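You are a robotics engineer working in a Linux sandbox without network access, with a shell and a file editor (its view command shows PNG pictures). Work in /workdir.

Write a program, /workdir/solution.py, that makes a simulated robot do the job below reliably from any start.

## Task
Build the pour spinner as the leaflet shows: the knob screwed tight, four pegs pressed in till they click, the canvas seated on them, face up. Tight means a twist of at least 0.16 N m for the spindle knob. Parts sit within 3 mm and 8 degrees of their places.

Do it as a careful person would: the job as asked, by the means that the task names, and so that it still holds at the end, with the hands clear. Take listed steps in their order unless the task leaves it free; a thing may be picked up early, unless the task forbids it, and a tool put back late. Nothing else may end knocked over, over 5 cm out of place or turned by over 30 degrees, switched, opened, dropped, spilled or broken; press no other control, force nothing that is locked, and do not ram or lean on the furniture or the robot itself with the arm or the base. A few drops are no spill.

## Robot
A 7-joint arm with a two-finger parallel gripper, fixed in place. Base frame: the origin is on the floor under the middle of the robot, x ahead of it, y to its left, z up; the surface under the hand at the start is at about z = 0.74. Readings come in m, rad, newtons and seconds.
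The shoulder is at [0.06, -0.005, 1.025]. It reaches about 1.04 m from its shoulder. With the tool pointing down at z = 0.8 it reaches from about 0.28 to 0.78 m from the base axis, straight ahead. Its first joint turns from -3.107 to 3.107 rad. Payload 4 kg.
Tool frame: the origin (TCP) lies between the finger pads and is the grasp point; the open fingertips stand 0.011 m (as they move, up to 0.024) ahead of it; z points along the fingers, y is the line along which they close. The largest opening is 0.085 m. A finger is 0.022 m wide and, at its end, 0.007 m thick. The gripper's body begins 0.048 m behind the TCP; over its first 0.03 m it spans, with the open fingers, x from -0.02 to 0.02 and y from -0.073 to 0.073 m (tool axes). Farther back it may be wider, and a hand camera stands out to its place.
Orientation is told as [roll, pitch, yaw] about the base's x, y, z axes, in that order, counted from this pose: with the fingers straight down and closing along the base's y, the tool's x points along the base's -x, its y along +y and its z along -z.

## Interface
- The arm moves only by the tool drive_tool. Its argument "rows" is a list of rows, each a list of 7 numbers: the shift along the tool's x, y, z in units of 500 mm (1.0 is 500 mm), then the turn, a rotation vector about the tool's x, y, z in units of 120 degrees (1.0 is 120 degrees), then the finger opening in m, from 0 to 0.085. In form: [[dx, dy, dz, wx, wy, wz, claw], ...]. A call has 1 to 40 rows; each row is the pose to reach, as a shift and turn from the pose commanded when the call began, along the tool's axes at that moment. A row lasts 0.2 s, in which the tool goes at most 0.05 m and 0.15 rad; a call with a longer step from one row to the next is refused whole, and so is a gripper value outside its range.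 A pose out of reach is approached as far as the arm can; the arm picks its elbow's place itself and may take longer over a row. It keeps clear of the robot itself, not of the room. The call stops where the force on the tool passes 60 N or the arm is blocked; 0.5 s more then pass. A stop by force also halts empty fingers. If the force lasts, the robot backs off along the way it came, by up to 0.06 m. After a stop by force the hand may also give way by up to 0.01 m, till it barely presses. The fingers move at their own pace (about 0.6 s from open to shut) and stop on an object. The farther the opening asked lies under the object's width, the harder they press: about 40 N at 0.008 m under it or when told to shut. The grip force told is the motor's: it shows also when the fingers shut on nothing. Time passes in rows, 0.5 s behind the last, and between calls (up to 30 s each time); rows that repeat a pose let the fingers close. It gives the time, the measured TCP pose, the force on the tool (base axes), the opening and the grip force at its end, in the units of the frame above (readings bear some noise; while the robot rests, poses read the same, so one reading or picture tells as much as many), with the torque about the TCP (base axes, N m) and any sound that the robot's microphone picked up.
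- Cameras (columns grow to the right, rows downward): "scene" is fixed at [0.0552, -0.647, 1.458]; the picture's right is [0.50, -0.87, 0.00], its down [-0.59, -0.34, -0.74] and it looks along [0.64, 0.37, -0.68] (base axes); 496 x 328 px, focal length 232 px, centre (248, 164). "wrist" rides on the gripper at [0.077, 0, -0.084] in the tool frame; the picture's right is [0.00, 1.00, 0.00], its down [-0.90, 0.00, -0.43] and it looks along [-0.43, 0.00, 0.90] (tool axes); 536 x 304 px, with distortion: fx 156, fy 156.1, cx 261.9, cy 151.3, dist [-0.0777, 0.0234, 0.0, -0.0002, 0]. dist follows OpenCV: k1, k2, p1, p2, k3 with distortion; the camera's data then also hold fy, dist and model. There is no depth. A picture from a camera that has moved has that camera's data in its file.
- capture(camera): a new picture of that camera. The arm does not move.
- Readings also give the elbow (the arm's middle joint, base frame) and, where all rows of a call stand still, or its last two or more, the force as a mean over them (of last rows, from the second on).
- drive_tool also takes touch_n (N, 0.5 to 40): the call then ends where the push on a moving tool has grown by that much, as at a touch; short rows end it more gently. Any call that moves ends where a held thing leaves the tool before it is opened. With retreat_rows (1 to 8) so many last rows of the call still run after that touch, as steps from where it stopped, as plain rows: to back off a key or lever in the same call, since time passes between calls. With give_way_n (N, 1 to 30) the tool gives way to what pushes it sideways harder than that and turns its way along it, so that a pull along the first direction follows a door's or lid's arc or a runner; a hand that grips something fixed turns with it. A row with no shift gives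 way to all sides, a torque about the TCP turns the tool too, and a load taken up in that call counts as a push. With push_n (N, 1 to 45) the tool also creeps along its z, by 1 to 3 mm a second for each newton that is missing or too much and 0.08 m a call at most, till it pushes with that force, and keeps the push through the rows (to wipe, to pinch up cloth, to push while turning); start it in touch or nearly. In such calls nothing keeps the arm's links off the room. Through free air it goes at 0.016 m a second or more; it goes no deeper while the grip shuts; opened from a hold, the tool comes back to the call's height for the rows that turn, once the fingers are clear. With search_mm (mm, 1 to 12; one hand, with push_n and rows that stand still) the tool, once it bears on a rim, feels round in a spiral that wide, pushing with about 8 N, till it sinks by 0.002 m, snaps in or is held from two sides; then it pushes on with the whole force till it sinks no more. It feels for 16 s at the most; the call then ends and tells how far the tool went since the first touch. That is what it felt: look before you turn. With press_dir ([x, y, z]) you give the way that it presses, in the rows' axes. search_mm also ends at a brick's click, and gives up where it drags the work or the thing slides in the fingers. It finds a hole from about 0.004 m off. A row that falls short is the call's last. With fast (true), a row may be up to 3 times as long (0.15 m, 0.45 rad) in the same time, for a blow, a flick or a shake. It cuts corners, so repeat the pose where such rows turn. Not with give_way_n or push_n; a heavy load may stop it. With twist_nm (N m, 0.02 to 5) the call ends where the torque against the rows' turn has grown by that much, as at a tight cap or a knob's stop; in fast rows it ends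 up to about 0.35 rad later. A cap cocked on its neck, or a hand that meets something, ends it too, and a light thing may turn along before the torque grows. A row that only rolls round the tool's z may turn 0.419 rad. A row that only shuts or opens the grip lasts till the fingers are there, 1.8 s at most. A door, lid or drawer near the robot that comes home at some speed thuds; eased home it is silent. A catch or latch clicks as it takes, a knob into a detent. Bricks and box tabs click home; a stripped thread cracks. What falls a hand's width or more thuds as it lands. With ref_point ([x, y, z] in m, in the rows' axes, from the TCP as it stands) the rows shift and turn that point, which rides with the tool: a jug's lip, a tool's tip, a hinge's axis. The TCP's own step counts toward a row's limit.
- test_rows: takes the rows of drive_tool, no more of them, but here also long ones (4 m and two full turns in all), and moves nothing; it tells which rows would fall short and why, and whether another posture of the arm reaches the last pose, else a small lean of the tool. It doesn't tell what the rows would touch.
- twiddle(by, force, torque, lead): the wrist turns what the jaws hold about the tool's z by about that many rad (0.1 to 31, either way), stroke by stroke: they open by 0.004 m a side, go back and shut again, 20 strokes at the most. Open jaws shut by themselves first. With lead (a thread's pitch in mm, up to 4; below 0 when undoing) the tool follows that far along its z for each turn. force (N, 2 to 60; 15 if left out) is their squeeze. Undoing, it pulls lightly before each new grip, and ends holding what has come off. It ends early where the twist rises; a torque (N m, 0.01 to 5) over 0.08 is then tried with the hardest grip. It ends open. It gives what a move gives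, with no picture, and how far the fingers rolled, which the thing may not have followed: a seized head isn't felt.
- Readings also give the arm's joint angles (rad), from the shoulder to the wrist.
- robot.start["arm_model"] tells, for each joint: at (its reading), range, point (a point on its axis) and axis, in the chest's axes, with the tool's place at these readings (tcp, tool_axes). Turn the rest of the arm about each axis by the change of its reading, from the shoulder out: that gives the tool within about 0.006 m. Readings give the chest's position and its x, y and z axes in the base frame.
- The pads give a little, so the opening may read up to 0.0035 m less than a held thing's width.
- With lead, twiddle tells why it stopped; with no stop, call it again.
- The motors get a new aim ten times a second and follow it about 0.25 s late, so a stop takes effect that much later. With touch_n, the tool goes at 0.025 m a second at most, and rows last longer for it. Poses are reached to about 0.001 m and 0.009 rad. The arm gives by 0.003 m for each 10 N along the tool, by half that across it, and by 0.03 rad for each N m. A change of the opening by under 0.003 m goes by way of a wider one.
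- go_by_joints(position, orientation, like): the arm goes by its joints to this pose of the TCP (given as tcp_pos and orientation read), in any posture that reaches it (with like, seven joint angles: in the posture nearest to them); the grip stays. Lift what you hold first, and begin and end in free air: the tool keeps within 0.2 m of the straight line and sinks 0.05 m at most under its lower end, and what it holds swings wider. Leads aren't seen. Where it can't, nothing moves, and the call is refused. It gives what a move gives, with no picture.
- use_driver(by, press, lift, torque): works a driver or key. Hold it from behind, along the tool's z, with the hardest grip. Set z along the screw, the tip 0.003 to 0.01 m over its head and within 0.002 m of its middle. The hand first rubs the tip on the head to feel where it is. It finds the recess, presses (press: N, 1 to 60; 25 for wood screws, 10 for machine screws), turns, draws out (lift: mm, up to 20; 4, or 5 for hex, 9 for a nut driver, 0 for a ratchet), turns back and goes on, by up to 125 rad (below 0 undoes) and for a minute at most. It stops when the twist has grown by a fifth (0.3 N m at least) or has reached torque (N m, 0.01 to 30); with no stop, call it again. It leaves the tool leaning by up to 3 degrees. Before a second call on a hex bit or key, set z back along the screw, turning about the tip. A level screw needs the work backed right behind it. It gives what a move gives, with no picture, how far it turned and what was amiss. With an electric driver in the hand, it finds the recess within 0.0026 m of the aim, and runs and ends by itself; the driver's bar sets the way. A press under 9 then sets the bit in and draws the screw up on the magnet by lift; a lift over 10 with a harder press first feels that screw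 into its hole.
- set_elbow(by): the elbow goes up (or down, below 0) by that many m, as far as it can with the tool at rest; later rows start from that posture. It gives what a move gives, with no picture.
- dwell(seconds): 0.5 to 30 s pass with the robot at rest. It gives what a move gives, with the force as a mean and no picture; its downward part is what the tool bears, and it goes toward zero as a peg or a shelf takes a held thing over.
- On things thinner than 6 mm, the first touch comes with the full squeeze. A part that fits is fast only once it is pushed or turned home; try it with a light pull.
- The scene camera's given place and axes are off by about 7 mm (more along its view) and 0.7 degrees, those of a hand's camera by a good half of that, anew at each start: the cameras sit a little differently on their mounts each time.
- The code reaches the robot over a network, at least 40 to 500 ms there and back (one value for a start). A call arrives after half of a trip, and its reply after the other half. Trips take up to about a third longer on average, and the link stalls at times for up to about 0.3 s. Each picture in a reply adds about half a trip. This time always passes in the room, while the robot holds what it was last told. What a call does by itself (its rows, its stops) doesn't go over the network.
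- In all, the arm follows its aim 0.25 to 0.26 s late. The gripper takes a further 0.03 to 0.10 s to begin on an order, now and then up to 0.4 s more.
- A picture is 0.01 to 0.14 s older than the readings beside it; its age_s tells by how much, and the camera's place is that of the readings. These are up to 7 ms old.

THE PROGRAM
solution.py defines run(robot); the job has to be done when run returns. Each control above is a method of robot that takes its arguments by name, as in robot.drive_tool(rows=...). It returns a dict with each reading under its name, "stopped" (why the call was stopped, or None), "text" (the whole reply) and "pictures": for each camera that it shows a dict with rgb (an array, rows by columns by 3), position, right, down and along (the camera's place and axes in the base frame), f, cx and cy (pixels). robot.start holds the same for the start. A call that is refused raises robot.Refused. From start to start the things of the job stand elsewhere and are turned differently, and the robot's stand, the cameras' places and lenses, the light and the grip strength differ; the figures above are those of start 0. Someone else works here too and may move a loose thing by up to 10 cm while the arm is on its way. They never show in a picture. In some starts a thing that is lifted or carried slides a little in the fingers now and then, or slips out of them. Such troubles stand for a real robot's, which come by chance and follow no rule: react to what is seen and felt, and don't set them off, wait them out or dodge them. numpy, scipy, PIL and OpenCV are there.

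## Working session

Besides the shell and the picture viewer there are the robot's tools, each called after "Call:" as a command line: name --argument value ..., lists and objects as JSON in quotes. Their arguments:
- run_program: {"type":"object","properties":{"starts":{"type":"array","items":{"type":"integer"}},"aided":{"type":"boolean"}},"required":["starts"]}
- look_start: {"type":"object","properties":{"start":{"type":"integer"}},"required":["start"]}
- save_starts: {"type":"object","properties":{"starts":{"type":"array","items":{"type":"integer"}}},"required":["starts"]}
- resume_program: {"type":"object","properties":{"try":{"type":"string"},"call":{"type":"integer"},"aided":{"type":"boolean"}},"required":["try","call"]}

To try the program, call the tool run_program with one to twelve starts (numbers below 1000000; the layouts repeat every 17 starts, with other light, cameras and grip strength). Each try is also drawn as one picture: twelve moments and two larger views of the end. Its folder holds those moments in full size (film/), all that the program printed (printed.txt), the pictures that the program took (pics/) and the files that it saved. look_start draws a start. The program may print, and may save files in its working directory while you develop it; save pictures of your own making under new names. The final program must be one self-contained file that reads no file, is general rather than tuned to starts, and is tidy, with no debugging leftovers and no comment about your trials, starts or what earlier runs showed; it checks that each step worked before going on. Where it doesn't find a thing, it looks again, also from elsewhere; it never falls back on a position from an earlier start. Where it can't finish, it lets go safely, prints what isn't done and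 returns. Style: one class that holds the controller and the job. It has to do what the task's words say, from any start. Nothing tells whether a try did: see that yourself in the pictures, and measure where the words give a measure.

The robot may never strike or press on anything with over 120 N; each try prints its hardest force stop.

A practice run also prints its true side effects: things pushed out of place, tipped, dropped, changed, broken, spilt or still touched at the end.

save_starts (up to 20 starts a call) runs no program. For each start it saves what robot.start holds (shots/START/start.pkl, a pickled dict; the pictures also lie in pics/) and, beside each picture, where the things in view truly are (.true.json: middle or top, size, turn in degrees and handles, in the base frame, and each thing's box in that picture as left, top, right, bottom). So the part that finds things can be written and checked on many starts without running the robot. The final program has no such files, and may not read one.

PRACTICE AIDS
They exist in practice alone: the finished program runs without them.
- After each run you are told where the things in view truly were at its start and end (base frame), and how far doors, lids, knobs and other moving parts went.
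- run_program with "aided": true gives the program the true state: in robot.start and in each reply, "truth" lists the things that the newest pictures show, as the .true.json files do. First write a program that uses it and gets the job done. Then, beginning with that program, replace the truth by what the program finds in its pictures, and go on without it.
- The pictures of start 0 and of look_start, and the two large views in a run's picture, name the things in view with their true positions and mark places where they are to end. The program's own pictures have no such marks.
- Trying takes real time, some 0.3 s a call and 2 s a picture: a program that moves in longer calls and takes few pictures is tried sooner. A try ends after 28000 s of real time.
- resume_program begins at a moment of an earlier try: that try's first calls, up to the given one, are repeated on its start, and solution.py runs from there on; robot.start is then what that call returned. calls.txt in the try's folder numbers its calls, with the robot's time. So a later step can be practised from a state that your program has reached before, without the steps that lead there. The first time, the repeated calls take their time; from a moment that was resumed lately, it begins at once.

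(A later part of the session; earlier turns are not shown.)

```bash
cd /workdir && dev/L 121 all | sed -n '/== stack orange/,/== stack collar/p' | cut -c1-170 | head -70
```

```text
== stack orange arm #73
  grip orange arm direct True cost 0.04 lean 0 open 0.038 posture [0.66 1.1  0.82] 
    #74 drive 14  [0.6965, 0.1547, 0.8273] F [0.4, 0.0, -0.9]  w 0.0382 t 167.8  
  look v21 #75 
  confirm True sup 0.90/359 orange arm true [0.709, 0.178, 0.747] err [ 0.1 -0.5  0. ] tilt 0.0/0 yawerr -0.4 
    #76 drive 1  [0.6962, 0.1543, 0.791] F [-1.2, 0.3, -0.3]  w 0.0382 t 169.9  
    #77 drive 1  [0.6957, 0.1534, 0.7921] F [0.7, -1.0, -0.1]  w 0.0382 t 171.2  
    #78 drive 3 {'touch_n': 4} [0.6948, 0.1515, 0.7658] F [0.0, -0.2, -0.8] [0.01, -0.01, -0.01] w 0.0382 t 173.2  
  touch False 
    #79 drive 1  [0.6961, 0.1523, 0.766] F [-0.1, 0.1, -0.6]  w 0.0382 t 174.4  
    #80 drive 1  [0.6945, 0.1525, 0.7661] F [-0.7, 0.3, 0.4]  w 0.0382 t 175.6  
    #81 drive 1  [0.6944, 0.1526, 0.7658] F [-0.2, 0.8, 0.3]  w 0.0382 t 176.7  
    #82 drive 1  [0.6958, 0.153, 0.7661] F [-0.4, -0.5, 0.1]  w 0.0382 t 178.1  
    #83 drive 1  [0.6955, 0.1531, 0.7659] F [-0.2, -1.0, 0.6]  w 0.0218 t 179.4  
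    #84 drive 3  [0.6947, 0.1529, 0.8064] F [-1.0, 0.8, -1.6]  w 0.0218 t 181.1  
    #85 drive 14  [0.6435, -0.3208, 0.8671] F [0.3, 0.3, -1.8]  w 0.0218 t 185.1  
  look v22 #86 
  prior         [27.8  0.  25.5] orange arm true [0.672, -0.321, 0.842] err [-0.6  0.3  6.2] tilt 0.2/8 yawerr 0.3
  in hand sup 0.82/308 [25.9  0.7 30.7] orange arm true [0.672, -0.321, 0.842] err [-1.6 -0.4  0.9] tilt 7.4/8 yawerr 0.2 
  spindle sup 0.61/644 [ 0.6706 -0.3209] tray true [0.671, -0.32, 0.785] err [-0.4 -0.9  0. ] tilt 0.0/0 
  rotor True sup 0.87/395 yaw -89.9 blue arm true [0.671, -0.321, 0.802] err [-0.9  0.1  0.5] tilt 0.7/0 yawerr 0.1 
    #87 drive 1  [0.6415, -0.3201, 0.8631] F [0.5, -0.8, 0.1]  w 0.0218 t 187.4  
    #88 drive 1  [0.6414, -0.3202, 0.8626] F [0.0, 0.9, -0.9]  w 0.0218 t 188.6  
    #89 drive 5 {'touch_n': 5} [0.64, -0.3204, 0.8398] F [-0.6, 0.2, 1.1] [0.03, 0.02, -0.01] w 0.0218 t 191.0 stopped in row 4: the force on the tool changed by as much 
  touch True z 0.0723 
    #90 drive 1  [0.6409, -0.3204, 0.8426] F [-0.8, 0.3, -0.1]  w 0.0218 t 192.1  
    #91 drive 1  [0.6406, -0.3201, 0.8425] F [-0.2, 0.1, -0.9]  w 0.0218 t 193.5  
    #92 drive 3 {'touch_n': 6} [0.6404, -0.321, 0.8404] F [-2.2, -0.9, 0.6] [-0.01, 0.02, 0.04] w 0.0218 t 195.1 stopped in row 2: the force on the tool changed by as muc
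  touch True z 0.0729 
    #93 drive 1  [0.641, -0.3216, 0.8419] F [-1.4, -0.7, -0.1]  w 0.0218 t 196.2  
    #94 drive 1  [0.6411, -0.3209, 0.8419] F [-0.5, 0.0, -1.6]  w 0.0218 t 197.5  
    #95 drive 3 {'touch_n': 6} [0.64, -0.3207, 0.8399] F [-0.8, 0.5, 0.7] [-0.01, 0.07, 0.0] w 0.0218 t 199.0 stopped in row 2: the force on the tool changed by as much a
  touch True z 0.0724 
    #96 drive 1  [0.6407, -0.3195, 0.8426] F [-1.7, 0.0, -0.4]  w 0.0218 t 200.3  
    #97 drive 1  [0.6407, -0.3195, 0.8424] F [0.9, 0.8, -0.6]  w 0.0218 t 201.5  
    #98 drive 3 {'touch_n': 6} [0.6405, -0.3201, 0.8404] F [-2.2, -0.4, 1.5] [-0.01, 0.02, 0.0] w 0.0218 t 203.1 stopped in row 2: the force on the tool changed by as muc
  touch True z 0.0729 
    #99 drive 1  [0.641, -0.3209, 0.8407] F [-2.6, 0.8, 0.4]  w 0.0218 t 204.2  
    #100 drive 1  [0.6409, -0.3221, 0.8428] F [-1.8, 0.4, -0.7]  w 0.0218 t 205.5  
    #101 drive 3 {'touch_n': 6} [0.6405, -0.3217, 0.8402] F [-0.8, 0.3, -0.2] [0.01, -0.01, 0.02] w 0.0218 t 207.1 stopped in row 2: the force on the tool changed by as m
  touch True z 0.0729 
    #102 drive 1  [0.6409, -0.3177, 0.8412] F [-2.8, 0.1, -2.0]  w 0.0218 t 208.3  
    #103 drive 1  [0.641, -0.3178, 0.8413] F [-2.0, 0.6, -1.4]  w 0.0218 t 209.6  
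    #104 drive 1  [0.641, -0.3179, 0.8414] F [-2.0, 0.8, -0.5]  w 0.0218 t 210.7  
    #105 drive 1  [0.641, -0.3179, 0.8414] F [-3.7, 1.4, -1.1]  w 0.0218 t 212.0  
    #106 drive 1  [0.641, -0.318, 0.8414] F [-3.3, 0.4, -0.5]  w 0.0218 t 213.2  
    #107 drive 3 {'touch_n': 6} [0.6411, -0.3177, 0.8406] F [-0.9, 0.5, 0.2] [0.01, 0.02, 0.02] w 0.0218 t 214.8 stopped in row 2: the force on the tool changed by as muc
  touch True z 0.0733 
    #108 drive 1  [0.6411, -0.318, 0.8405] F [0.5, 0.0, 0.2]  w 0.0341 t 216.1  
    #109 drive 3  [0.6349, -0.3182, 0.8895] F [-0.2, -0.5, -0.2]  w 0.0341 t 217.7  
    #110 drive 5  [0.6445, -0.3073, 0.8801] F [-0.2, 0.2, -0.1]  w 0.0852 t 219.9  
  look v23 #111 
  spindle sup 0.65/726 [ 0.6704 -0.3208] tray true [0.671, -0.32, 0.785] err [-0.6 -0.8  0. ] tilt 0.0/0 
  height 5.0 orange arm true [0.671, -0.32, 0.809] err [-0.4 -0.3 -2. ] tilt 0.0/4 yawerr 0.8 
== stack collar #111
```

```bash
cd /workdir && dev/L 120 | sed -n '/== stack bearing/,/== stack hub/p' | cut -c1-170; dev/L 120 | sed -n '/== press_peg peg 1/,$p' | grep -v -e prior -e spindle | cut -c1-150 | head -120
```

```text
== stack bearing #22
  grip bearing direct True cost 0.00 lean 0 open 0.052 posture [0.44 0.55 0.08] 
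  confirm True sup 0.76/275 bearing true [0.474, -0.147, 0.745] err [-1.4  0.4  0.5] tilt 0.0/0 
  touch False 
PRINT the bearing slipped out of the fingers; trying again
== stack bearing #33
== search bearing #33
  spot bearing [(array([ 0.474, -0.149,  0.74 ]), np.float64(0.84), 0.0)] 
  spot bearing [(array([ 0.474, -0.15 ,  0.74 ]), np.float64(0.84), 0.0)] 
  grip bearing direct True cost 0.00 lean 0 open 0.052 posture [0.44 0.55 0.08] 
  confirm True sup 0.79/277 bearing true [0.475, -0.15, 0.745] err [-0.9  0.3  0.5] tilt 0.0/0 
  touch False 
  prior         [ 0.5  0.  25.7] bearing true [0.621, -0.373, 0.844] err [-0.8  1.   4.8] tilt 0.1/1
  in hand sup 0.69/298 [ 3.   0.3 26.9] bearing true [0.621, -0.373, 0.844] err [ 1.2 -0.5  3.6] tilt 0.5/1 
  spindle sup 0.68/755 [ 0.6203 -0.3701] tray true [0.621, -0.37, 0.785] err [-0.7 -0.1  0. ] tilt 0.0/0 
  touch True z 0.0338 
  touch True z 0.0339 
  touch True z 0.0336 
  touch True z 0.0339 
  touch True z 0.0337 
  touch True z 0.0337 
  spindle sup 0.60/692 [ 0.6203 -0.3703] tray true [0.621, -0.37, 0.785] err [-0.7 -0.3  0. ] tilt 0.0/0 
  height 3.0 bearing true [0.62, -0.37, 0.775] err [ 0.1 -0.1  3.5] tilt 0.0/0 
== stack hub #87
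== press_peg peg 1 #214
  grip peg 1 direct True cost 0.00 lean 0 open 0.040 posture [0.64 1.11 0.07] 
  confirm True sup 0.70/132 peg 1 true [0.338, -0.574, 0.767] err [-0.2  0.7  0.5] tilt 0.0/0 
  touch False 
  in hand sup 0.60/174 [-1.   0.1 57.8] peg 1 true [0.545, -0.372, 0.848] err [-1.5  1.   0. ] tilt 0.4/0 
  rotor True sup 0.81/1030 yaw -89.8 blue arm true [0.621, -0.37, 0.802] err [-0.8  0.7 -0.1] tilt 0.5/0 yawerr 0.2 
  touch True z 0.0657 
== press_peg peg 2 #241
  grip peg 2 direct True cost 0.00 lean 0 open 0.040 posture [0.53 0.82 0.17] 
  confirm True sup 0.56/133 peg 2 true [0.362, -0.431, 0.767] err [-0.3  0.4  0.5] tilt 0.0/0 
  touch False 
  in hand sup 0.63/172 [-0.4  0.1 57.8] peg 2 true [0.622, -0.297, 0.848] err [-1.5  0.4  0.2] tilt 0.3/1 
  rotor True sup 0.82/956 yaw -92.5 blue arm true [0.621, -0.37, 0.802] err [-1.2 -0.1 -0.1] tilt 0.6/0 yawerr 0.5 
  touch True z 0.0647 
== press_peg peg 3 #265
  grip peg 3 direct True cost 1.05 lean 40 open 0.040 posture [ 0.68  0.44 -0.03] 
  confirm True sup 0.68/125 peg 3 true [0.696, -0.623, 0.767] err [-0.7  0.5  0.5] tilt 0.0/0 
  touch False 
  in hand sup 0.83/117 [-28.6   0.   46.8] peg 3 true [0.693, -0.374, 0.85] err [-1.2 -0.2 -0.3] tilt 0.1/0 
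  rotor False sup 0.14/137 yaw -92.5 blue arm true [0.621, -0.37, 0.802] err [-1.3  0.5 -0.1] tilt 0.6/0 yawerr 0.5 
  touch True z 0.0666 
== by_joints  #295
  in hand sup 0.82/121 [-28.5  -0.3  46.6] peg 3 true [0.692, -0.374, 0.848] err [-1.1  0.1  1.1] tilt 0.4/0 
  rotor False sup 0.14/161 yaw -92.5 blue arm true [0.62, -0.37, 0.802] err [-0.3  0.7 -0.1] tilt 0.6/0 yawerr -2.5 
  touch True z 0.0663 
== by_joints  #315
  in hand sup 0.87/119 [-28.8  -0.4  46.7] peg 3 true [0.693, -0.373, 0.845] err [-1.4  0.5  3.3] tilt 0.1/1 
  rotor False sup 0.16/155 yaw -92.5 blue arm true [0.62, -0.37, 0.802] err [-0.4  0.4 -0.1] tilt 0.6/0 yawerr -2.5 
  touch True z 0.0693 
== by_joints  #333
  in hand sup 0.85/117 [-28.4  -0.1  46.8] peg 3 true [0.694, -0.373, 0.844] err [-0.8  0.5  2.7] tilt 0.2/0 
  rotor False sup 0.15/142 yaw -92.5 blue arm true [0.62, -0.37, 0.802] err [-0.1  0.3 -0.1] tilt 0.6/0 yawerr -1.5 
  touch True z 0.0690 
== by_joints  #354
  in hand sup 0.86/121 [-28.9  -0.4  47. ] peg 3 true [0.694, -0.372, 0.848] err [-1.7  0.4  2.6] tilt 0.3/3 
  rotor False sup 0.18/148 yaw -92.5 blue arm true [0.62, -0.37, 0.802] err [-0.2  0.7 -0.1] tilt 0.6/0 yawerr -2.5 
  touch True z 0.0684 
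== by_joints  #375
  in hand sup 0.77/114 [-31.1  -0.2  47.1] peg 3 true [0.695, -0.372, 0.842] err [-3.   0.2  3.5] tilt 0.4/5 
  rotor False sup 0.16/148 yaw -92.5 blue arm true [0.62, -0.37, 0.802] err [-0.2  0.5 -0.1] tilt 0.6/0 yawerr -3.5 
  touch True z 0.0691 
  in hand sup 0.75/117 [-31.4   0.   47.3] peg 3 true [0.692, -0.371, 0.835] err [-2.5 -0.1  2.4] tilt 0.8/5 
  rotor False sup 0.11/152 yaw -92.5 blue arm true [0.621, -0.37, 0.802] err [-1.2  0.4 -0.1] tilt 0.6/1 yawerr -2.5 
  touch True z 0.0683 
== by_joints  #415
  in hand sup 0.72/115 [-31.5  -0.1  47.7] peg 3 true [0.697, -0.371, 0.849] err [-3.4  0.1  1.7] tilt 0.0/7 
  rotor False sup 0.14/138 yaw -92.5 blue arm true [0.62, -0.37, 0.802] err [-0.2  0.5 -0.1] tilt 0.6/0 yawerr -2.5 
  touch True z 0.0680 
PRINT the peg 3 did not go into its hole; trying again
== put_down  #433
  touch True z 0.0018 
== press_peg peg 3 #437
  grip peg 3 direct True cost 0.21 lean 8 open 0.040 posture [0.5 0.6 0.1] 
  confirm False sup 0.19/127 peg 3 true [0.396, -0.402, 0.75] err [14.1 -7.8 17.5] tilt 0.0/83 
  spot peg 3 [(array([ 0.542, -0.374,  0.81 ]), np.float64(0.57), 0.0)] 
  grip peg 3 direct True cost 0.36 lean 8 open 0.040 posture [ 0.62  1.15 -1.57] [3s]
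  confirm False sup 0.27/128 peg 3 true [0.549, -0.369, 0.828] err [-6.5 -5.2  8.5] tilt 0.0/2 
  spot peg 3 [(array([ 0.547, -0.371,  0.81 ]), np.float64(0.62), 0.0)] 
  grip peg 3 direct True cost 0.28 lean 8 open 0.040 posture [ 0.61  1.03 -1.05] [4s]
  confirm True sup 0.55/126 peg 3 true [0.549, -0.369, 0.828] err [-0.1 -2.8  8.5] tilt 0.0/2 
  touch False 
  in hand sup 0.41/149 [-5.2  0.1 57.4] peg 3 true [0.615, -0.442, 0.84] err [ 2.  -1.4  8.7] tilt 0.3/2 
  rotor True sup 0.78/612 yaw -91.2 blue arm true [0.62, -0.37, 0.802] err [-0.1  0.6  0.1] tilt 0.4/0 yawerr -0.2 
  touch True z 0.0739 
== press_peg peg 4 #467
  grip peg 4 direct True cost 0.42 lean 16 open 0.040 posture [ 0.54  0.52 -0.07] [3s]
  confirm True sup 0.59/120 peg 4 true [0.393, -0.524, 0.767] err [-0.6  0.2  0.5] tilt 0.0/0 
  touch False 
  in hand sup 0.62/145 [-13.    0.5  56.3] peg 4 true [0.694, -0.372, 0.849] err [-1.4  1.1 -0.6] tilt 0.2/0 
  rotor False sup 0.25/353 yaw -91.2 blue arm true [0.621, -0.37, 0.802] err [-1.7  0.2  0.1] tilt 0.4/0 yawerr 0.8 
  touch True z 0.0650 
== lay_canvas canvas #493
  rotor True sup 0.67/709 yaw -91.6 blue arm true [0.62, -0.37, 0.802] err [-0.8  0.7  0. ] tilt 0.2/0 yawerr 0.4 
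  grip canvas direct True cost 2.12 lean 79 open 0.045 posture [0.57 0.87 1.36] 
  confirm True sup 0.76/381 canvas true [0.672, -0.743, 0.788] err [-1.2  0.1  0. ] tilt 0.0/0 yawerr 0.5 
  touch False 
  touch True z 0.1118 
  seated False sup 0.13/383 off [ 3.3  5.4 -2.4] canvas true [0.589, -0.386, 0.836] err [33.2 22.4 14.5] tilt 7.7/17 yawerr -17.4 
PRINT the canvas is not down on the pegs; trying again
== lay_canvas canvas #516
  grip canvas direct False cost 0.08 lean 95 open 0.030 posture [ 0.61  1.7  -1.16] 
  confirm False sup 0.17/299 canvas true [0.589, -0.386, 0.836] err [33.2 22.4 14.5] tilt 7.7/17 yawerr -17.4 
  spot canvas [] 
== search canvas #518
  spot canvas [] 
== by_joints  #522
  spot canvas [] 
  spot canvas [] 
== by_joints  #530
== by_joints  #536
== by_joints  #541
== by_joints  #556
  spot canvas [] [4s]
PRINT the canvas is nowhere to be seen; trying again
== lay_canvas canvas #563
  rotor False sup 0.09/739 yaw -91.6 blue arm true [0.62, -0.37, 0.802] err [-0.6  0.8  0. ] tilt 0.2/0 yawerr 0.4 
== search canvas #565
  spot canvas [] 
  spot canvas [] 
  spot canvas [] 
  spot canvas [] [4s]
PRINT the canvas is nowhere to be seen; trying again
== lay_canvas canvas #593
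  rotor False sup 0.09/732 yaw -91.6 blue arm true [0.62, -0.37, 0.802] err [-0.   0.3  0. ] tilt 0.2/0 yawerr 0.4 
== search canvas #595
  spot canvas [] 
  spot canvas [] 
  spot canvas [] 
  spot canvas [] [3s]
PRINT the canvas is nowhere to be seen; trying again
== lay_canvas canvas #623
  rotor False sup 0.08/762 yaw -91.6 blue arm true [0.62, -0.37, 0.802] err [-0.2  0.4  0. ] tilt 0.2/0 yawerr 0.4 
== search canvas #625
  spot canvas [] 
  spot canvas [] 
  spot canvas [] 
  spot canvas [] [4s]
PRINT the canvas is nowhere to be seen; trying again
PRINT the canvas could not be fitted
END ['bearing', 'hub', 'blue arm', 'orange arm', 'collar', 'knob', 'peg 1', 'peg 2', 'peg 3', 'peg 4'] cpu 155.872139072
```

```bash
cd /workdir && dev/L 120 all | sed -n '/== press_peg peg 3 #265/,/#300/p' | cut -c1-190; dev/L 126 all | sed -n '/== lay_canvas/,$p' | cut -c1-190;  dev/L 128 all | sed -n '/== lay_canvas/,$p' | tail -14 | cut -c1-190
```

```text
== press_peg peg 3 #265
  grip peg 3 direct True cost 1.05 lean 40 open 0.040 posture [ 0.68  0.44 -0.03] 
    #266 drive 10  [0.6598, -0.5903, 0.8404] F [0.4, -0.8, 0.4]  w 0.0395 t 524.1  
  look v38 #267 
  confirm True sup 0.68/125 peg 3 true [0.696, -0.623, 0.767] err [-0.7  0.5  0.5] tilt 0.0/0 
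    #268 drive 1  [0.6793, -0.6059, 0.8161] F [0.3, 0.6, 1.6]  w 0.0395 t 525.1  
    #269 drive 1  [0.6779, -0.6049, 0.8128] F [0.8, 0.6, 0.0]  w 0.0395 t 525.9  
    #270 drive 1  [0.6778, -0.6049, 0.8135] F [0.5, -0.4, -0.4]  w 0.0395 t 526.7  
    #271 drive 3 {'touch_n': 4} [0.6888, -0.6163, 0.7952] F [0.6, 0.6, 0.4] [0.02, -0.02, 0.01] w 0.0395 t 528.2  
  touch False 
    #272 drive 1  [0.69, -0.6171, 0.7956] F [-0.6, -0.1, 1.1]  w 0.0395 t 529.0  
    #273 drive 1  [0.6899, -0.617, 0.7954] F [-0.1, 0.6, 0.5]  w 0.0231 t 530.2  
    #274 drive 3  [0.689, -0.6167, 0.8358] F [-1.0, -0.8, -1.6]  w 0.0231 t 531.5  
    #275 drive 9  [0.6837, -0.3732, 0.8769] F [0.6, -0.4, -0.8]  w 0.0231 t 534.9  
  look v39 #276 
  prior         [-29.3   0.   47.1] peg 3 true [0.693, -0.374, 0.85] err [-1.6 -0.1 -1. ] tilt 0.1/0
  in hand sup 0.83/117 [-28.6   0.   46.8] peg 3 true [0.693, -0.374, 0.85] err [-1.2 -0.2 -0.3] tilt 0.1/0 
  spindle sup 0.44/424 [ 0.6199 -0.3698] tray true [0.621, -0.37, 0.785] err [-1.1  0.2  0. ] tilt 0.0/0 
  rotor False sup 0.14/137 yaw -92.5 blue arm true [0.621, -0.37, 0.802] err [-1.3  0.5 -0.1] tilt 0.6/0 yawerr 0.5 
    #277 drive 1  [0.6835, -0.3704, 0.8669] F [0.0, 0.1, 0.2]  w 0.0231 t 536.9  
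    #278 drive 1  [0.6835, -0.3707, 0.8671] F [-0.5, -0.8, -0.2]  w 0.0231 t 537.7  
    #279 drive 1  [0.6844, -0.3714, 0.867] F [0.3, -0.5, -0.9]  w 0.0231 t 538.5  
    #280 drive 1  [0.6837, -0.3723, 0.8668] F [-0.1, -0.2, 0.5]  w 0.0231 t 539.2  
    #281 drive 2 {'touch_n': 2} [0.684, -0.3724, 0.8613] F [1.2, 0.0, -0.2] [0.01, 0.0, -0.05] w 0.0231 t 540.5 stopped in row 2: the force on the tool changed by as much as was aske 
  touch True z 0.0666 
    #282 drive 2  [0.6841, -0.3727, 0.8602] F [0.3, 0.6, 3.1]  w 0.0231 t 541.5  
    #283 drive 2  [0.6841, -0.3722, 0.8597] F [-0.2, -0.4, 3.5]  w 0.0231 t 542.5  
    #284 drive 2  [0.6844, -0.3728, 0.8592] F [-0.5, 0.5, 5.3]  w 0.0231 t 543.5  
    #285 drive 2  [0.6846, -0.3729, 0.8587] F [0.8, 0.6, 5.8]  w 0.0231 t 544.5  
    #286 drive 2  [0.685, -0.3728, 0.8583] F [-1.6, 0.8, 7.8]  w 0.0231 t 545.5  
    #287 drive 2  [0.6851, -0.3731, 0.8579] F [-0.2, -0.4, 11.0]  w 0.0231 t 546.5  
    #288 drive 2  [0.6853, -0.3732, 0.8578] F [-0.9, -0.7, 11.0]  w 0.0231 t 547.5  
    #289 drive 2  [0.6855, -0.3735, 0.8573] F [-0.6, 0.6, 14.0]  w 0.0231 t 548.5  
    #290 drive 2  [0.6861, -0.3737, 0.857] F [0.1, 0.3, 15.0]  w 0.0231 t 549.5  
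    #291 drive 2  [0.6859, -0.3747, 0.8563] F [0.0, 0.0, 17.3]  w 0.0231 t 550.5  
    #292 drive 2  [0.6861, -0.375, 0.8561] F [-1.8, -0.3, 18.1]  w 0.0231 t 551.5  
    #293 drive 2  [0.6868, -0.3756, 0.8557] F [-2.9, 0.0, 21.4]  w 0.0231 t 552.5  
    #294 drive 2  [0.684, -0.3694, 0.8636] F [2.3, -0.4, 0.1]  w 0.0231 t 553.6  
    #295 drive 4  [0.6824, -0.3697, 1.0098] F [0.7, 0.0, -0.2]  w 0.0231 t 555.0  
== by_joints  #295
    #296 go_by 0 {'position': [0.6840473515810664, -0.3716408805939678, 1.0105], 'orientation': [0.007012767982941259, 0.6971565680432743, 3.0561325177783667]} [0.6846, -0.3713, 1.0105] F [-
    #297 drive 3  [0.6829, -0.3731, 0.8761] F [-0.8, 0.5, 0.1]  w 0.0231 t 557.1  
  look v40 #298 
  prior         [-28.6   0.   46.8] peg 3 true [0.692, -0.374, 0.848] err [-1.  -0.3  0.9] tilt 0.4/0
  in hand sup 0.82/121 [-28.5  -0.3  46.6] peg 3 true [0.692, -0.374, 0.848] err [-1.1  0.1  1.1] tilt 0.4/0 
  spindle sup 0.45/434 [ 0.6199 -0.3697] tray true [0.621, -0.37, 0.785] err [-1.1  0.3  0. ] tilt 0.0/0 
  rotor False sup 0.14/161 yaw -92.5 blue arm true [0.62, -0.37, 0.802] err [-0.3  0.7 -0.1] tilt 0.6/0 yawerr -2.5 
    #299 drive 1  [0.6836, -0.3723, 0.8665] F [0.4, -0.9, 0.1]  w 0.0231 t 558.4  
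    #300 drive 1  [0.6839, -0.3726, 0.8668] F [0.4, -0.9, -0.1]  w 0.0231 t 559.2  
== lay_canvas canvas #265
    #266 drive 4  [0.5933, -0.1626, 0.9099] F [-0.5, 0.4, 0.2] [0.03, 0.0, 0.02] w 0.0853 t 584.6  
  look v41 #267 
  spindle sup 0.57/859 [ 0.6207 -0.1707] tray true [0.621, -0.17, 0.785] err [-0.3 -0.7  0. ] tilt 0.0/0 
  rotor True sup 0.75/707 yaw -90.0 blue arm true [0.62, -0.17, 0.802] err [-0.1 -0.   0.3] tilt 1.3/0 yawerr 0.0 
  grip canvas direct True cost 1.61 lean 82 open 0.037 posture [0.41 1.49 1.46] 
    #268 drive 9  [0.5768, -0.4509, 0.9006] F [0.6, 0.0, -0.2] [0.01, 0.0, 0.02] w 0.0853 t 589.6  
  look v42 #269 
  confirm True sup 0.89/284 canvas true [0.639, -0.495, 0.788] err [-1.  -0.4  0. ] tilt 0.0/0 yawerr 0.2 
    #270 drive 17  [0.5037, -0.4289, 0.8105] F [-0.5, -0.3, 1.0] [0.03, 0.0, -0.03] w 0.037 t 594.5  
    #271 drive 1  [0.5246, -0.4395, 0.8005] F [0.9, 0.4, -0.8] [0.0, 0.0, 0.0] w 0.037 t 595.5  
    #272 drive 1  [0.5228, -0.44, 0.8027] F [0.8, -0.6, -0.8] [0.01, 0.0, -0.05] w 0.037 t 596.5  
    #273 drive 1  [0.523, -0.4396, 0.8024] F [-0.1, -0.7, 0.4] [-0.02, 0.0, -0.03] w 0.037 t 597.4  
    #274 drive 1  [0.5243, -0.4388, 0.8017] F [0.3, 0.2, -0.2] [0.01, 0.01, -0.01] w 0.037 t 598.4  
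    #275 drive 3 {'touch_n': 4} [0.5461, -0.4484, 0.7942] F [-0.2, 0.7, 0.4] [-0.01, 0.01, 0.0] w 0.037 t 600.4  
  touch False 
    #276 drive 2  [0.543, -0.4455, 0.8106] F [0.3, -0.1, -0.9] [0.0, 0.02, 0.0] w 0.037 t 601.5  
    #277 drive 1  [0.5429, -0.4456, 0.8102] F [0.0, -0.7, -0.4] [0.0, 0.06, -0.03] w 0.0114 t 602.7  
    #278 drive 3  [0.5429, -0.4458, 0.8496] F [-0.3, -0.1, -0.5] [0.04, 0.06, 0.04] w 0.0114 t 604.1  
    #279 drive 15  [0.6226, -0.0584, 0.8812] F [0.2, -0.4, -0.7] [0.13, -0.02, -0.02] w 0.0114 t 609.0  
  look v43 #280 canvas true [0.621, -0.172, 0.88] err [1.1 0.5 1.9] tilt 0.4/1 yawerr 0.1 
    #281 drive 1  [0.6214, -0.0578, 0.8676] F [0.6, 0.4, 0.9] [0.1, 0.03, 0.01] w 0.0114 t 610.4  
    #282 drive 2 {'touch_n': 3} [0.6207, -0.0578, 0.8535] F [1.0, 0.1, -0.7] [0.07, 0.02, -0.04] w 0.0114 t 611.8  
  touch False z 0.1059 
    #283 drive 1  [0.6207, -0.0578, 0.8538] F [0.2, 1.0, -0.2] [-0.03, -0.01, 0.03] w 0.0314 t 613.0  
    #284 drive 3  [0.6186, -0.0083, 0.8551] F [0.2, 0.1, 0.2] [0.0, -0.02, 0.01] w 0.0314 t 614.4  
    #285 drive 15  [0.5931, -0.162, 0.9607] F [0.4, 0.2, 0.0] [-0.02, -0.04, 0.01] w 0.0852 t 618.7  
  look v44 #286 
  seated True sup 0.95/296 off [-2.2 -0.5  0.7] canvas true [0.62, -0.171, 0.854] err [-1.5 -0.2 -0.3] tilt 0.5/1 yawerr -0.1 
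    #287 drive 2  [0.5908, -0.1607, 1.0396] F [0.5, 0.2, -0.5] [0.02, 0.0, 0.0] w 0.0852 t 620.4  
END ['bearing', 'hub', 'blue arm', 'orange arm', 'collar', 'knob', 'peg 1', 'peg 2', 'peg 3', 'peg 4', 'canvas'] cpu 73.876634725
    #260 drive 13  [0.6203, -0.1591, 0.8821] F [-0.4, 0.0, -1.2] [0.1, -0.02, 0.0] w 0.0121 t 624.5  
  look v40 #261 canvas true [0.619, -0.272, 0.881] err [ 1.3 -0.2  1.2] tilt 0.4/0 yawerr 0.0 
    #262 drive 1  [0.6204, -0.1568, 0.8683] F [0.1, -0.1, -0.2] [0.12, -0.01, 0.01] w 0.0121 t 626.2  
    #263 drive 1  [0.6202, -0.157, 0.8681] F [-0.5, -0.3, -0.3] [0.1, -0.01, 0.02] w 0.0121 t 627.3  
    #264 drive 1  [0.6209, -0.1564, 0.8682] F [0.3, -0.4, -0.8] [0.09, -0.01, 0.0] w 0.0121 t 628.4  
    #265 drive 2 {'touch_n': 3} [0.621, -0.1564, 0.853] F [-0.2, 0.4, -0.5] [0.11, 0.01, 0.0] w 0.0121 t 629.9  
  touch False z 0.1054 
    #266 drive 1  [0.621, -0.1565, 0.8533] F [0.2, 0.3, -0.5] [0.03, -0.01, 0.01] w 0.0321 t 631.4  
    #267 drive 3  [0.6204, -0.1065, 0.8536] F [-0.4, 0.6, 0.4] [0.02, -0.04, 0.02] w 0.0321 t 632.9  
    #268 drive 16  [0.5935, -0.2551, 0.9601] F [0.6, -0.4, 0.5] [0.0, -0.01, -0.01] w 0.085 t 638.2  
  look v41 #269 
  seated True sup 0.93/296 off [-1.7  0.4  0.1] canvas true [0.62, -0.27, 0.854] err [-1.1  0.8 -0.9] tilt 0.2/0 yawerr -0.0 
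    #270 drive 2  [0.5932, -0.2555, 1.0402] F [0.8, -0.5, 0.0] [0.02, 0.04, 0.03] w 0.085 t 640.3  
END ['bearing', 'hub', 'blue arm', 'orange arm', 'collar', 'knob', 'peg 1', 'peg 2', 'peg 3', 'peg 4', 'canvas'] cpu 70.885922416
```

```bash
cd /workdir && dev/L 120 all | sed -n '/== search canvas #518/,/#545/p' | cut -c1-330 | grep -v look; grep -h -o "{'out[^}]*}" runs/017*/log.txt | sort | uniq -c | head; dev/L 120 all | grep -A3 -B3 "left the tool" | cut -c1-250
```

```text
== search canvas #518
    #519 drive 2  [0.5991, -0.3487, 0.9383] F [0.3, -0.5, -0.3] [0.0, 0.02, -0.03] w 0.085 t 836.1  
  spot canvas [] 
    #521 drive 7  [0.5955, -0.3583, 0.9409] F [-0.8, 0.1, -0.6] [-0.01, 0.03, -0.01] w 0.085 t 840.0  {'out of reach, approached as far as the arm can': 'row 5 (row 5: joint 7 at its end (1 is at the 
    #522 drive 2  [0.5951, -0.3594, 0.9466] F [-0.1, -0.1, -0.6] [-0.02, 0.02, 0.0] w 0.085 t 840.8  {'out of reach, approached as far as the arm can': 'row 1 (row 1: joint 7 at its end (1 is at the s
== by_joints  #522
    #523 go_by 0 {'position': [0.5937203242107243, -0.3709880450042294, 1.0105], 'orientation': [0.0, 0.0, -2.9158069209145454]} [0.5933, -0.3709, 1.0107] F [0.1, 0.2, 0.0] [0.0, 0.03, 0.0] w 0.085 t 
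    #524 drive 2  [0.5928, -0.3705, 0.941] F [0.7, -0.4, 0.3] [0.02, -0.04, 0.01] w 0.0852 t 858.5  
  spot canvas [] 
    #526 drive 20  [0.608, -0.3499, 0.9397] F [0.6, -0.5, 0.0] [-0.01, 0.04, -0.01] w 0.0847 t 864.4  
    #527 drive 16  [0.6168, -0.3359, 0.941] F [-0.5, 0.1, 0.2] [-0.01, 0.01, -0.01] w 0.0847 t 868.2  
  spot canvas [] 
    #529 drive 20  [0.5725, -0.2491, 0.9508] F [-0.6, 0.7, -0.3] [0.01, -0.01, 0.05] w 0.0847 t 873.2  {'out of reach, approached as far as the arm can': 'row 14 (row 14: joint 6, 7 at its end (1 is a
    #530 drive 2  [0.5708, -0.2473, 0.9697] F [0.2, 0.4, 1.1] [0.04, 0.03, 0.03] w 0.0847 t 874.0  {'out of reach, approached as far as the arm can': 'row 1 (row 1: joint 6, 7 at its end (1 is at the 
== by_joints  #530
    #531 go_by 0 {'position': [0.5196182575496641, -0.149632684652818, 1.0105], 'orientation': [-0.17987995495740255, -0.2414032695313284, -0.9197166437418489]} [0.52, -0.1503, 1.0112] F [0.7, -0.8, 0
    #532 drive 2  [0.52, -0.15, 0.9512] F [0.2, -1.1, -0.2] [-0.04, -0.02, 0.02] w 0.0847 t 888.2  
    #534 drive 20  [0.5446, -0.1842, 0.9504] F [-0.3, 0.1, -0.1] [-0.03, 0.04, 0.02] w 0.0847 t 893.1  
    #535 drive 20  [0.5597, -0.2053, 0.9502] F [0.4, -0.7, -0.2] [0.01, 0.0, -0.01] w 0.0847 t 896.4  {'out of reach, approached as far as the arm can': 'row 13 (row 13: joint 6, 7 at its end (1 is at
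    #536 drive 2  [0.5586, -0.2048, 0.959] F [-0.7, -0.2, -0.7] [0.0, 0.01, -0.05] w 0.0847 t 897.2  {'out of reach, approached as far as the arm can': 'row 1 (row 1: joint 6, 7 at its end (1 is at th
== by_joints  #536
    #537 go_by 0 {'position': [0.569618257549664, -0.21963268465281802, 1.0105], 'orientation': [-0.2808655050727462, -0.10684841943420031, -1.9264741132417473]} [0.5702, -0.2198, 1.0104] F [-0.6, -0.
    #538 drive 2  [0.5697, -0.2221, 0.9411] F [0.1, -0.4, 0.7] [-0.01, -0.02, 0.01] w 0.0847 t 912.5  
    #540 drive 11  [0.4184, -0.0139, 0.9603] F [1.1, -0.2, 0.8] [0.03, 0.0, -0.03] w 0.0847 t 915.6  {'out of reach, approached as far as the arm can': 'row 11 (row 11: joint 5, 7 at its end (1 is at 
    #541 drive 2  [0.4183, -0.0137, 1.0092] F [-0.1, -0.3, -0.3] [0.02, 0.01, -0.01] w 0.0847 t 917.3  
== by_joints  #541
    #542 go_by 0 {'position': [0.39961825754966407, 0.010367315347181993, 1.0105], 'orientation': [0.0, 0.0, 3.141592653589793]} [0.4002, 0.0103, 1.0096] F [1.0, 0.4, -0.7] [-0.02, 0.03, 0.01] w 0.084
    #543 drive 2  [0.3986, 0.01, 0.961] F [1.0, 1.1, -1.2] [0.02, -0.01, 0.02] w 0.0847 t 933.3  
    #545 drive 7  [0.6016, 0.0092, 0.9689] F [-0.5, 0.0, -0.8] [-0.04, -0.03, -0.03] w 0.0847 t 935.5  
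      1 {'out of reach, approached as far as the arm can': 'row 1 (row 1: joint 6, 7 at its end (1 is at the shoulder); short by 0.011 m and 0.0 rad)'}
      1 {'out of reach, approached as far as the arm can': 'row 1 (row 1: joint 6, 7 at its end (1 is at the shoulder); short by 0.021 m and 0.0 rad)'}
      1 {'out of reach, approached as far as the arm can': 'row 1 (row 1: joint 7 at its end (1 is at the shoulder); short by 0.03 m and 0.0 rad)'}
      1 {'out of reach, approached as far as the arm can': 'row 1 (row 1: joint 7 at its end (1 is at the shoulder); short by 0.035 m and 0.0 rad)'}
      1 {'out of reach, approached as far as the arm can': 'row 11 (row 11: joint 5, 7 at its end (1 is at the shoulder); short by 0.032 m and 0.14 rad)'}
      1 {'out of reach, approached as far as the arm can': 'row 13 (row 13: joint 6, 7 at its end (1 is at the shoulder); short by 0.002 m and 0.07 rad)'}
      1 {'out of reach, approached as far as the arm can': 'row 14 (row 14: joint 6, 7 at its end (1 is at the shoulder); short by 0.004 m and 0.07 rad)'}
      1 {'out of reach, approached as far as the arm can': 'row 4 (row 4: joint 7 at its end (1 is at the shoulder); short by 0.029 m and 0.122 rad)'}
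      1 {'out of reach, approached as far as the arm can': 'row 5 (row 5: joint 7 at its end (1 is at the shoulder); short by 0.004 m and 0.157 rad)'}
    #30 drive 1  [0.4726, -0.1469, 0.7653] F [-0.4, 0.0, -1.2]  w 0.052 t 67.3  
    #31 drive 1  [0.4725, -0.1469, 0.7655] F [-0.3, 0.6, 1.1]  w 0.0336 t 68.5  
    #32 drive 3  [0.473, -0.148, 0.8058] F [0.8, 0.0, 0.5]  w 0.0307 t 69.7  
    #33 drive 9  [0.4756, -0.1474, 0.8219] F [1.1, 0.1, 2.4]  w 0.0002 t 70.8 stopped in row 2: the held thing left the tool; the commanded pose is  
PRINT the bearing slipped out of the fingers; trying again
== stack bearing #33
== search bearing #33
```

```bash
cd /workdir && for s in 126 128; do dev/L $s | grep -v -e prior -e spindle -e '^  [a-z0-9 ]* \[' -e '  grip' -e confirm| sed -n '/== stack bearing/,/== lay/p' | cut -c1-130; done
```

```text
== stack bearing #22
  touch False 
  in hand sup 0.82/317 [-4.7  0.9 26.4] bearing true [0.618, -0.17, 0.849] err [-1.2 -0.1  1.2] tilt 0.6/0 
  touch True z 0.0307 
  height 1.3 bearing true [0.621, -0.17, 0.775] err [-0.3 -0.2  1.8] tilt 0.0/0 
== stack hub #43
  touch False 
  touch False 
  in hand sup 0.66/250 [ 1.2  0.6 21. ] hub true [0.621, -0.171, 0.852] err [-0.4 -0.2  0.8] tilt 0.4/0 
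  touch True z 0.0421 
  height 3.9 hub true [0.621, -0.17, 0.788] err [ 0.1 -0.5  3.9] tilt 0.0/0 
== stack blue arm #75
  touch False 
  in hand sup 0.84/270 [29.4  0.8 23.1] blue arm true [0.62, -0.171, 0.854] err [-0.6  0.3  0.5] tilt 0.3/0 yawerr -0.1 
  touch True z 0.0556 
  height 0.6 blue arm true [0.621, -0.17, 0.802] err [-0.6 -0.5  0.6] tilt 0.0/0 yawerr 0.1 
== stack orange arm #94
  touch False 
  in hand sup 0.91/280 [27.9  1.  25.6] orange arm true [0.62, -0.171, 0.849] err [-1.  -0.5  0.1] tilt 0.3/0 yawerr -0.3 
  rotor True sup 0.89/391 yaw -89.8 blue arm true [0.621, -0.17, 0.802] err [-0.2 -0.5  0.4] tilt 0.5/0 yawerr 0.2 
  touch True z 0.0550 
  height -0.0 orange arm true [0.621, -0.17, 0.802] err [-0.6  0.  -0. ] tilt 0.0/0 yawerr 0.2 
== stack collar #111
  touch False 
  in hand sup 0.70/123 [ 0.2  0.4 25.9] collar true [0.622, -0.171, 0.851] err [-1.5  0.1 -0.7] tilt 0.5/0 
  touch True z 0.0685 
  height 1.5 collar true [0.621, -0.17, 0.814] err [-0.3 -0.   1.5] tilt 0.0/0 
== stack knob #127
  touch False 
  in hand sup 0.55/201 [-2.   0.6 25.3] knob true [0.622, -0.174, 0.857] err [-2.2  1.  -0. ] tilt 0.2/1 
  touch True z 0.0903 
  in hand sup 0.57/194 [-1.5  0.6 24.8] knob true [0.623, -0.169, 0.854] err [-1.7 -0.1  0.4] tilt 0.1/1 
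  touch True z 0.0909 
  touch True z 0.0910 
  touch True z 0.0873 
  height 3.2 knob true [0.621, -0.17, 0.828] err [-0.2 -0.4  3.5] tilt 0.0/0 
== press_peg peg 1 #163
  touch False 
  in hand sup 0.66/175 [-0.1  0.2 57.2] peg 1 true [0.546, -0.17, 0.851] err [-1.2 -0.3  0.2] tilt 0.6/1 
  rotor True sup 0.78/790 yaw -89.8 blue arm true [0.621, -0.17, 0.802] err [-1.  -0.1  0.5] tilt 0.8/0 yawerr 0.2 
  touch True z 0.0654 
== press_peg peg 2 #191
  touch False 
  in hand sup 0.64/176 [-1.8  0.2 57.6] peg 2 true [0.619, -0.097, 0.85] err [-1.9 -0.4  0.3] tilt 0.4/1 
  rotor True sup 0.85/881 yaw -91.6 blue arm true [0.621, -0.17, 0.802] err [-1.2 -0.1  0.1] tilt 1.2/0 yawerr 0.4 
  touch True z 0.0654 
== press_peg peg 3 #217
  touch False 
  in hand sup 0.62/172 [-0.6  0.3 57.9] peg 3 true [0.619, -0.245, 0.848] err [-1.8  0.4  0.1] tilt 0.2/1 
  rotor True sup 0.84/664 yaw -91.5 blue arm true [0.621, -0.17, 0.802] err [-1.4  0.2  0.1] tilt 0.4/0 yawerr -0.5 
  touch True z 0.0649 
== press_peg peg 4 #239
  touch False 
  in hand sup 0.72/173 [ 1.1  0.5 56.5] peg 4 true [0.694, -0.17, 0.848] err [-1.6 -0.5  0.7] tilt 0.9/1 
  rotor False sup 0.18/309 yaw -91.5 blue arm true [0.621, -0.17, 0.802] err [-1.4 -0.2  0.1] tilt 0.4/0 yawerr -0.5 
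  touch True z 0.0657 
== lay_canvas canvas #265
== stack bearing #22
  touch False 
  in hand sup 0.74/336 [-0.7  0.6 23.8] bearing true [0.622, -0.27, 0.851] err [-1.   0.7  0.6] tilt 0.7/0 
  touch True z 0.0305 
  height 1.0 bearing true [0.621, -0.27, 0.775] err [-0.9  0.4  1.5] tilt 0.0/0 
== stack hub #42
  touch False 
  in hand sup 0.71/246 [ 0.1 -0.1 20.4] hub true [0.621, -0.27, 0.852] err [ 0.2 -0.   1.1] tilt 0.4/0 
  touch True z 0.0427 
  height 3.6 hub true [0.621, -0.27, 0.788] err [-0.4 -0.2  3.6] tilt 0.0/0 
== stack blue arm #61
  touch False 
  in hand sup 0.88/277 [28.5  0.9 25.1] blue arm true [0.62, -0.271, 0.851] err [-0.5  0.9  0. ] tilt 0.1/0 yawerr -0.0 
  touch True z 0.0554 
  height -0.1 blue arm true [0.621, -0.27, 0.802] err [-0.7  0.5 -0.1] tilt 0.0/0 yawerr 0.0 
== stack orange arm #80
  touch False 
  in hand sup 0.89/259 [28.2  0.3 22.8] orange arm true [0.62, -0.27, 0.853] err [-1.5  0.4  0.4] tilt 0.2/0 yawerr 0.0 
  rotor True sup 0.90/391 yaw 90.1 blue arm true [0.621, -0.27, 0.802] err [-0.5  0.5  0.1] tilt 0.9/0 yawerr 0.1 
  touch True z 0.0718 
  touch True z 0.0556 
  height -0.4 orange arm true [0.621, -0.27, 0.802] err [-0.7  0.7 -0.4] tilt 0.0/0 yawerr 0.0 
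== stack collar #102
  touch False 
  in hand sup 0.80/128 [-1.2  0.  24.9] collar true [0.621, -0.27, 0.849] err [-1.2  0.9  0.1] tilt 0.1/0 
  touch True z 0.0767 
  touch True z 0.0691 
  height -0.3 collar true [0.621, -0.27, 0.814] err [-0.5  0.4 -0.3] tilt 0.0/0 
== stack knob #124
  touch False 
  in hand sup 0.52/232 [-0.8  0.  24.4] knob true [0.621, -0.27, 0.854] err [-1.2  0.3  0.9] tilt 0.3/2 
  touch True z 0.0868 
  height 1.2 knob true [0.621, -0.27, 0.828] err [-0.6  0.3  1.5] tilt 0.0/0 
== press_peg peg 1 #145
  touch False 
  in hand sup 0.74/191 [-0.3  0.1 58.1] peg 1 true [0.548, -0.272, 0.847] err [-1.1  0.8  0. ] tilt 0.4/1 
  rotor True sup 0.86/964 yaw 90.1 blue arm true [0.621, -0.27, 0.802] err [-0.3  0.8 -0.1] tilt 0.5/0 yawerr 0.1 
  touch True z 0.0646 
== press_peg peg 2 #172
  touch False 
  in hand sup 0.73/186 [ 0.4 -0.2 57.9] peg 2 true [0.622, -0.196, 0.849] err [-0.9  0.4  0.1] tilt 0.6/1 
  rotor True sup 0.87/988 yaw 89.6 blue arm true [0.621, -0.27, 0.802] err [-0.7  0.6 -0.3] tilt 0.3/0 yawerr -0.4 
  touch True z 0.0642 
== press_peg peg 3 #194
  touch False 
  in hand sup 0.69/191 [-1.  -0.7 57.6] peg 3 true [0.621, -0.343, 0.848] err [-1.4  0.7 -0.8] tilt 0.3/0 
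  rotor False sup 0.26/616 yaw 89.6 blue arm true [0.621, -0.27, 0.802] err [-0.6  1.  -0.3] tilt 0.3/0 yawerr 0.6 
  touch True z 0.0659 
== press_peg peg 4 #220
  touch False 
  in hand sup 0.72/133 [-22.7  -0.1  51.4] peg 4 true [0.694, -0.27, 0.848] err [-0.3  0.3  0.8] tilt 0.6/1 
  rotor True sup 0.73/207 yaw 89.2 blue arm true [0.621, -0.27, 0.802] err [-0.3  0.9 -0.1] tilt 0.6/0 yawerr 0.2 
  touch True z 0.0644 
== lay_canvas canvas #246
```

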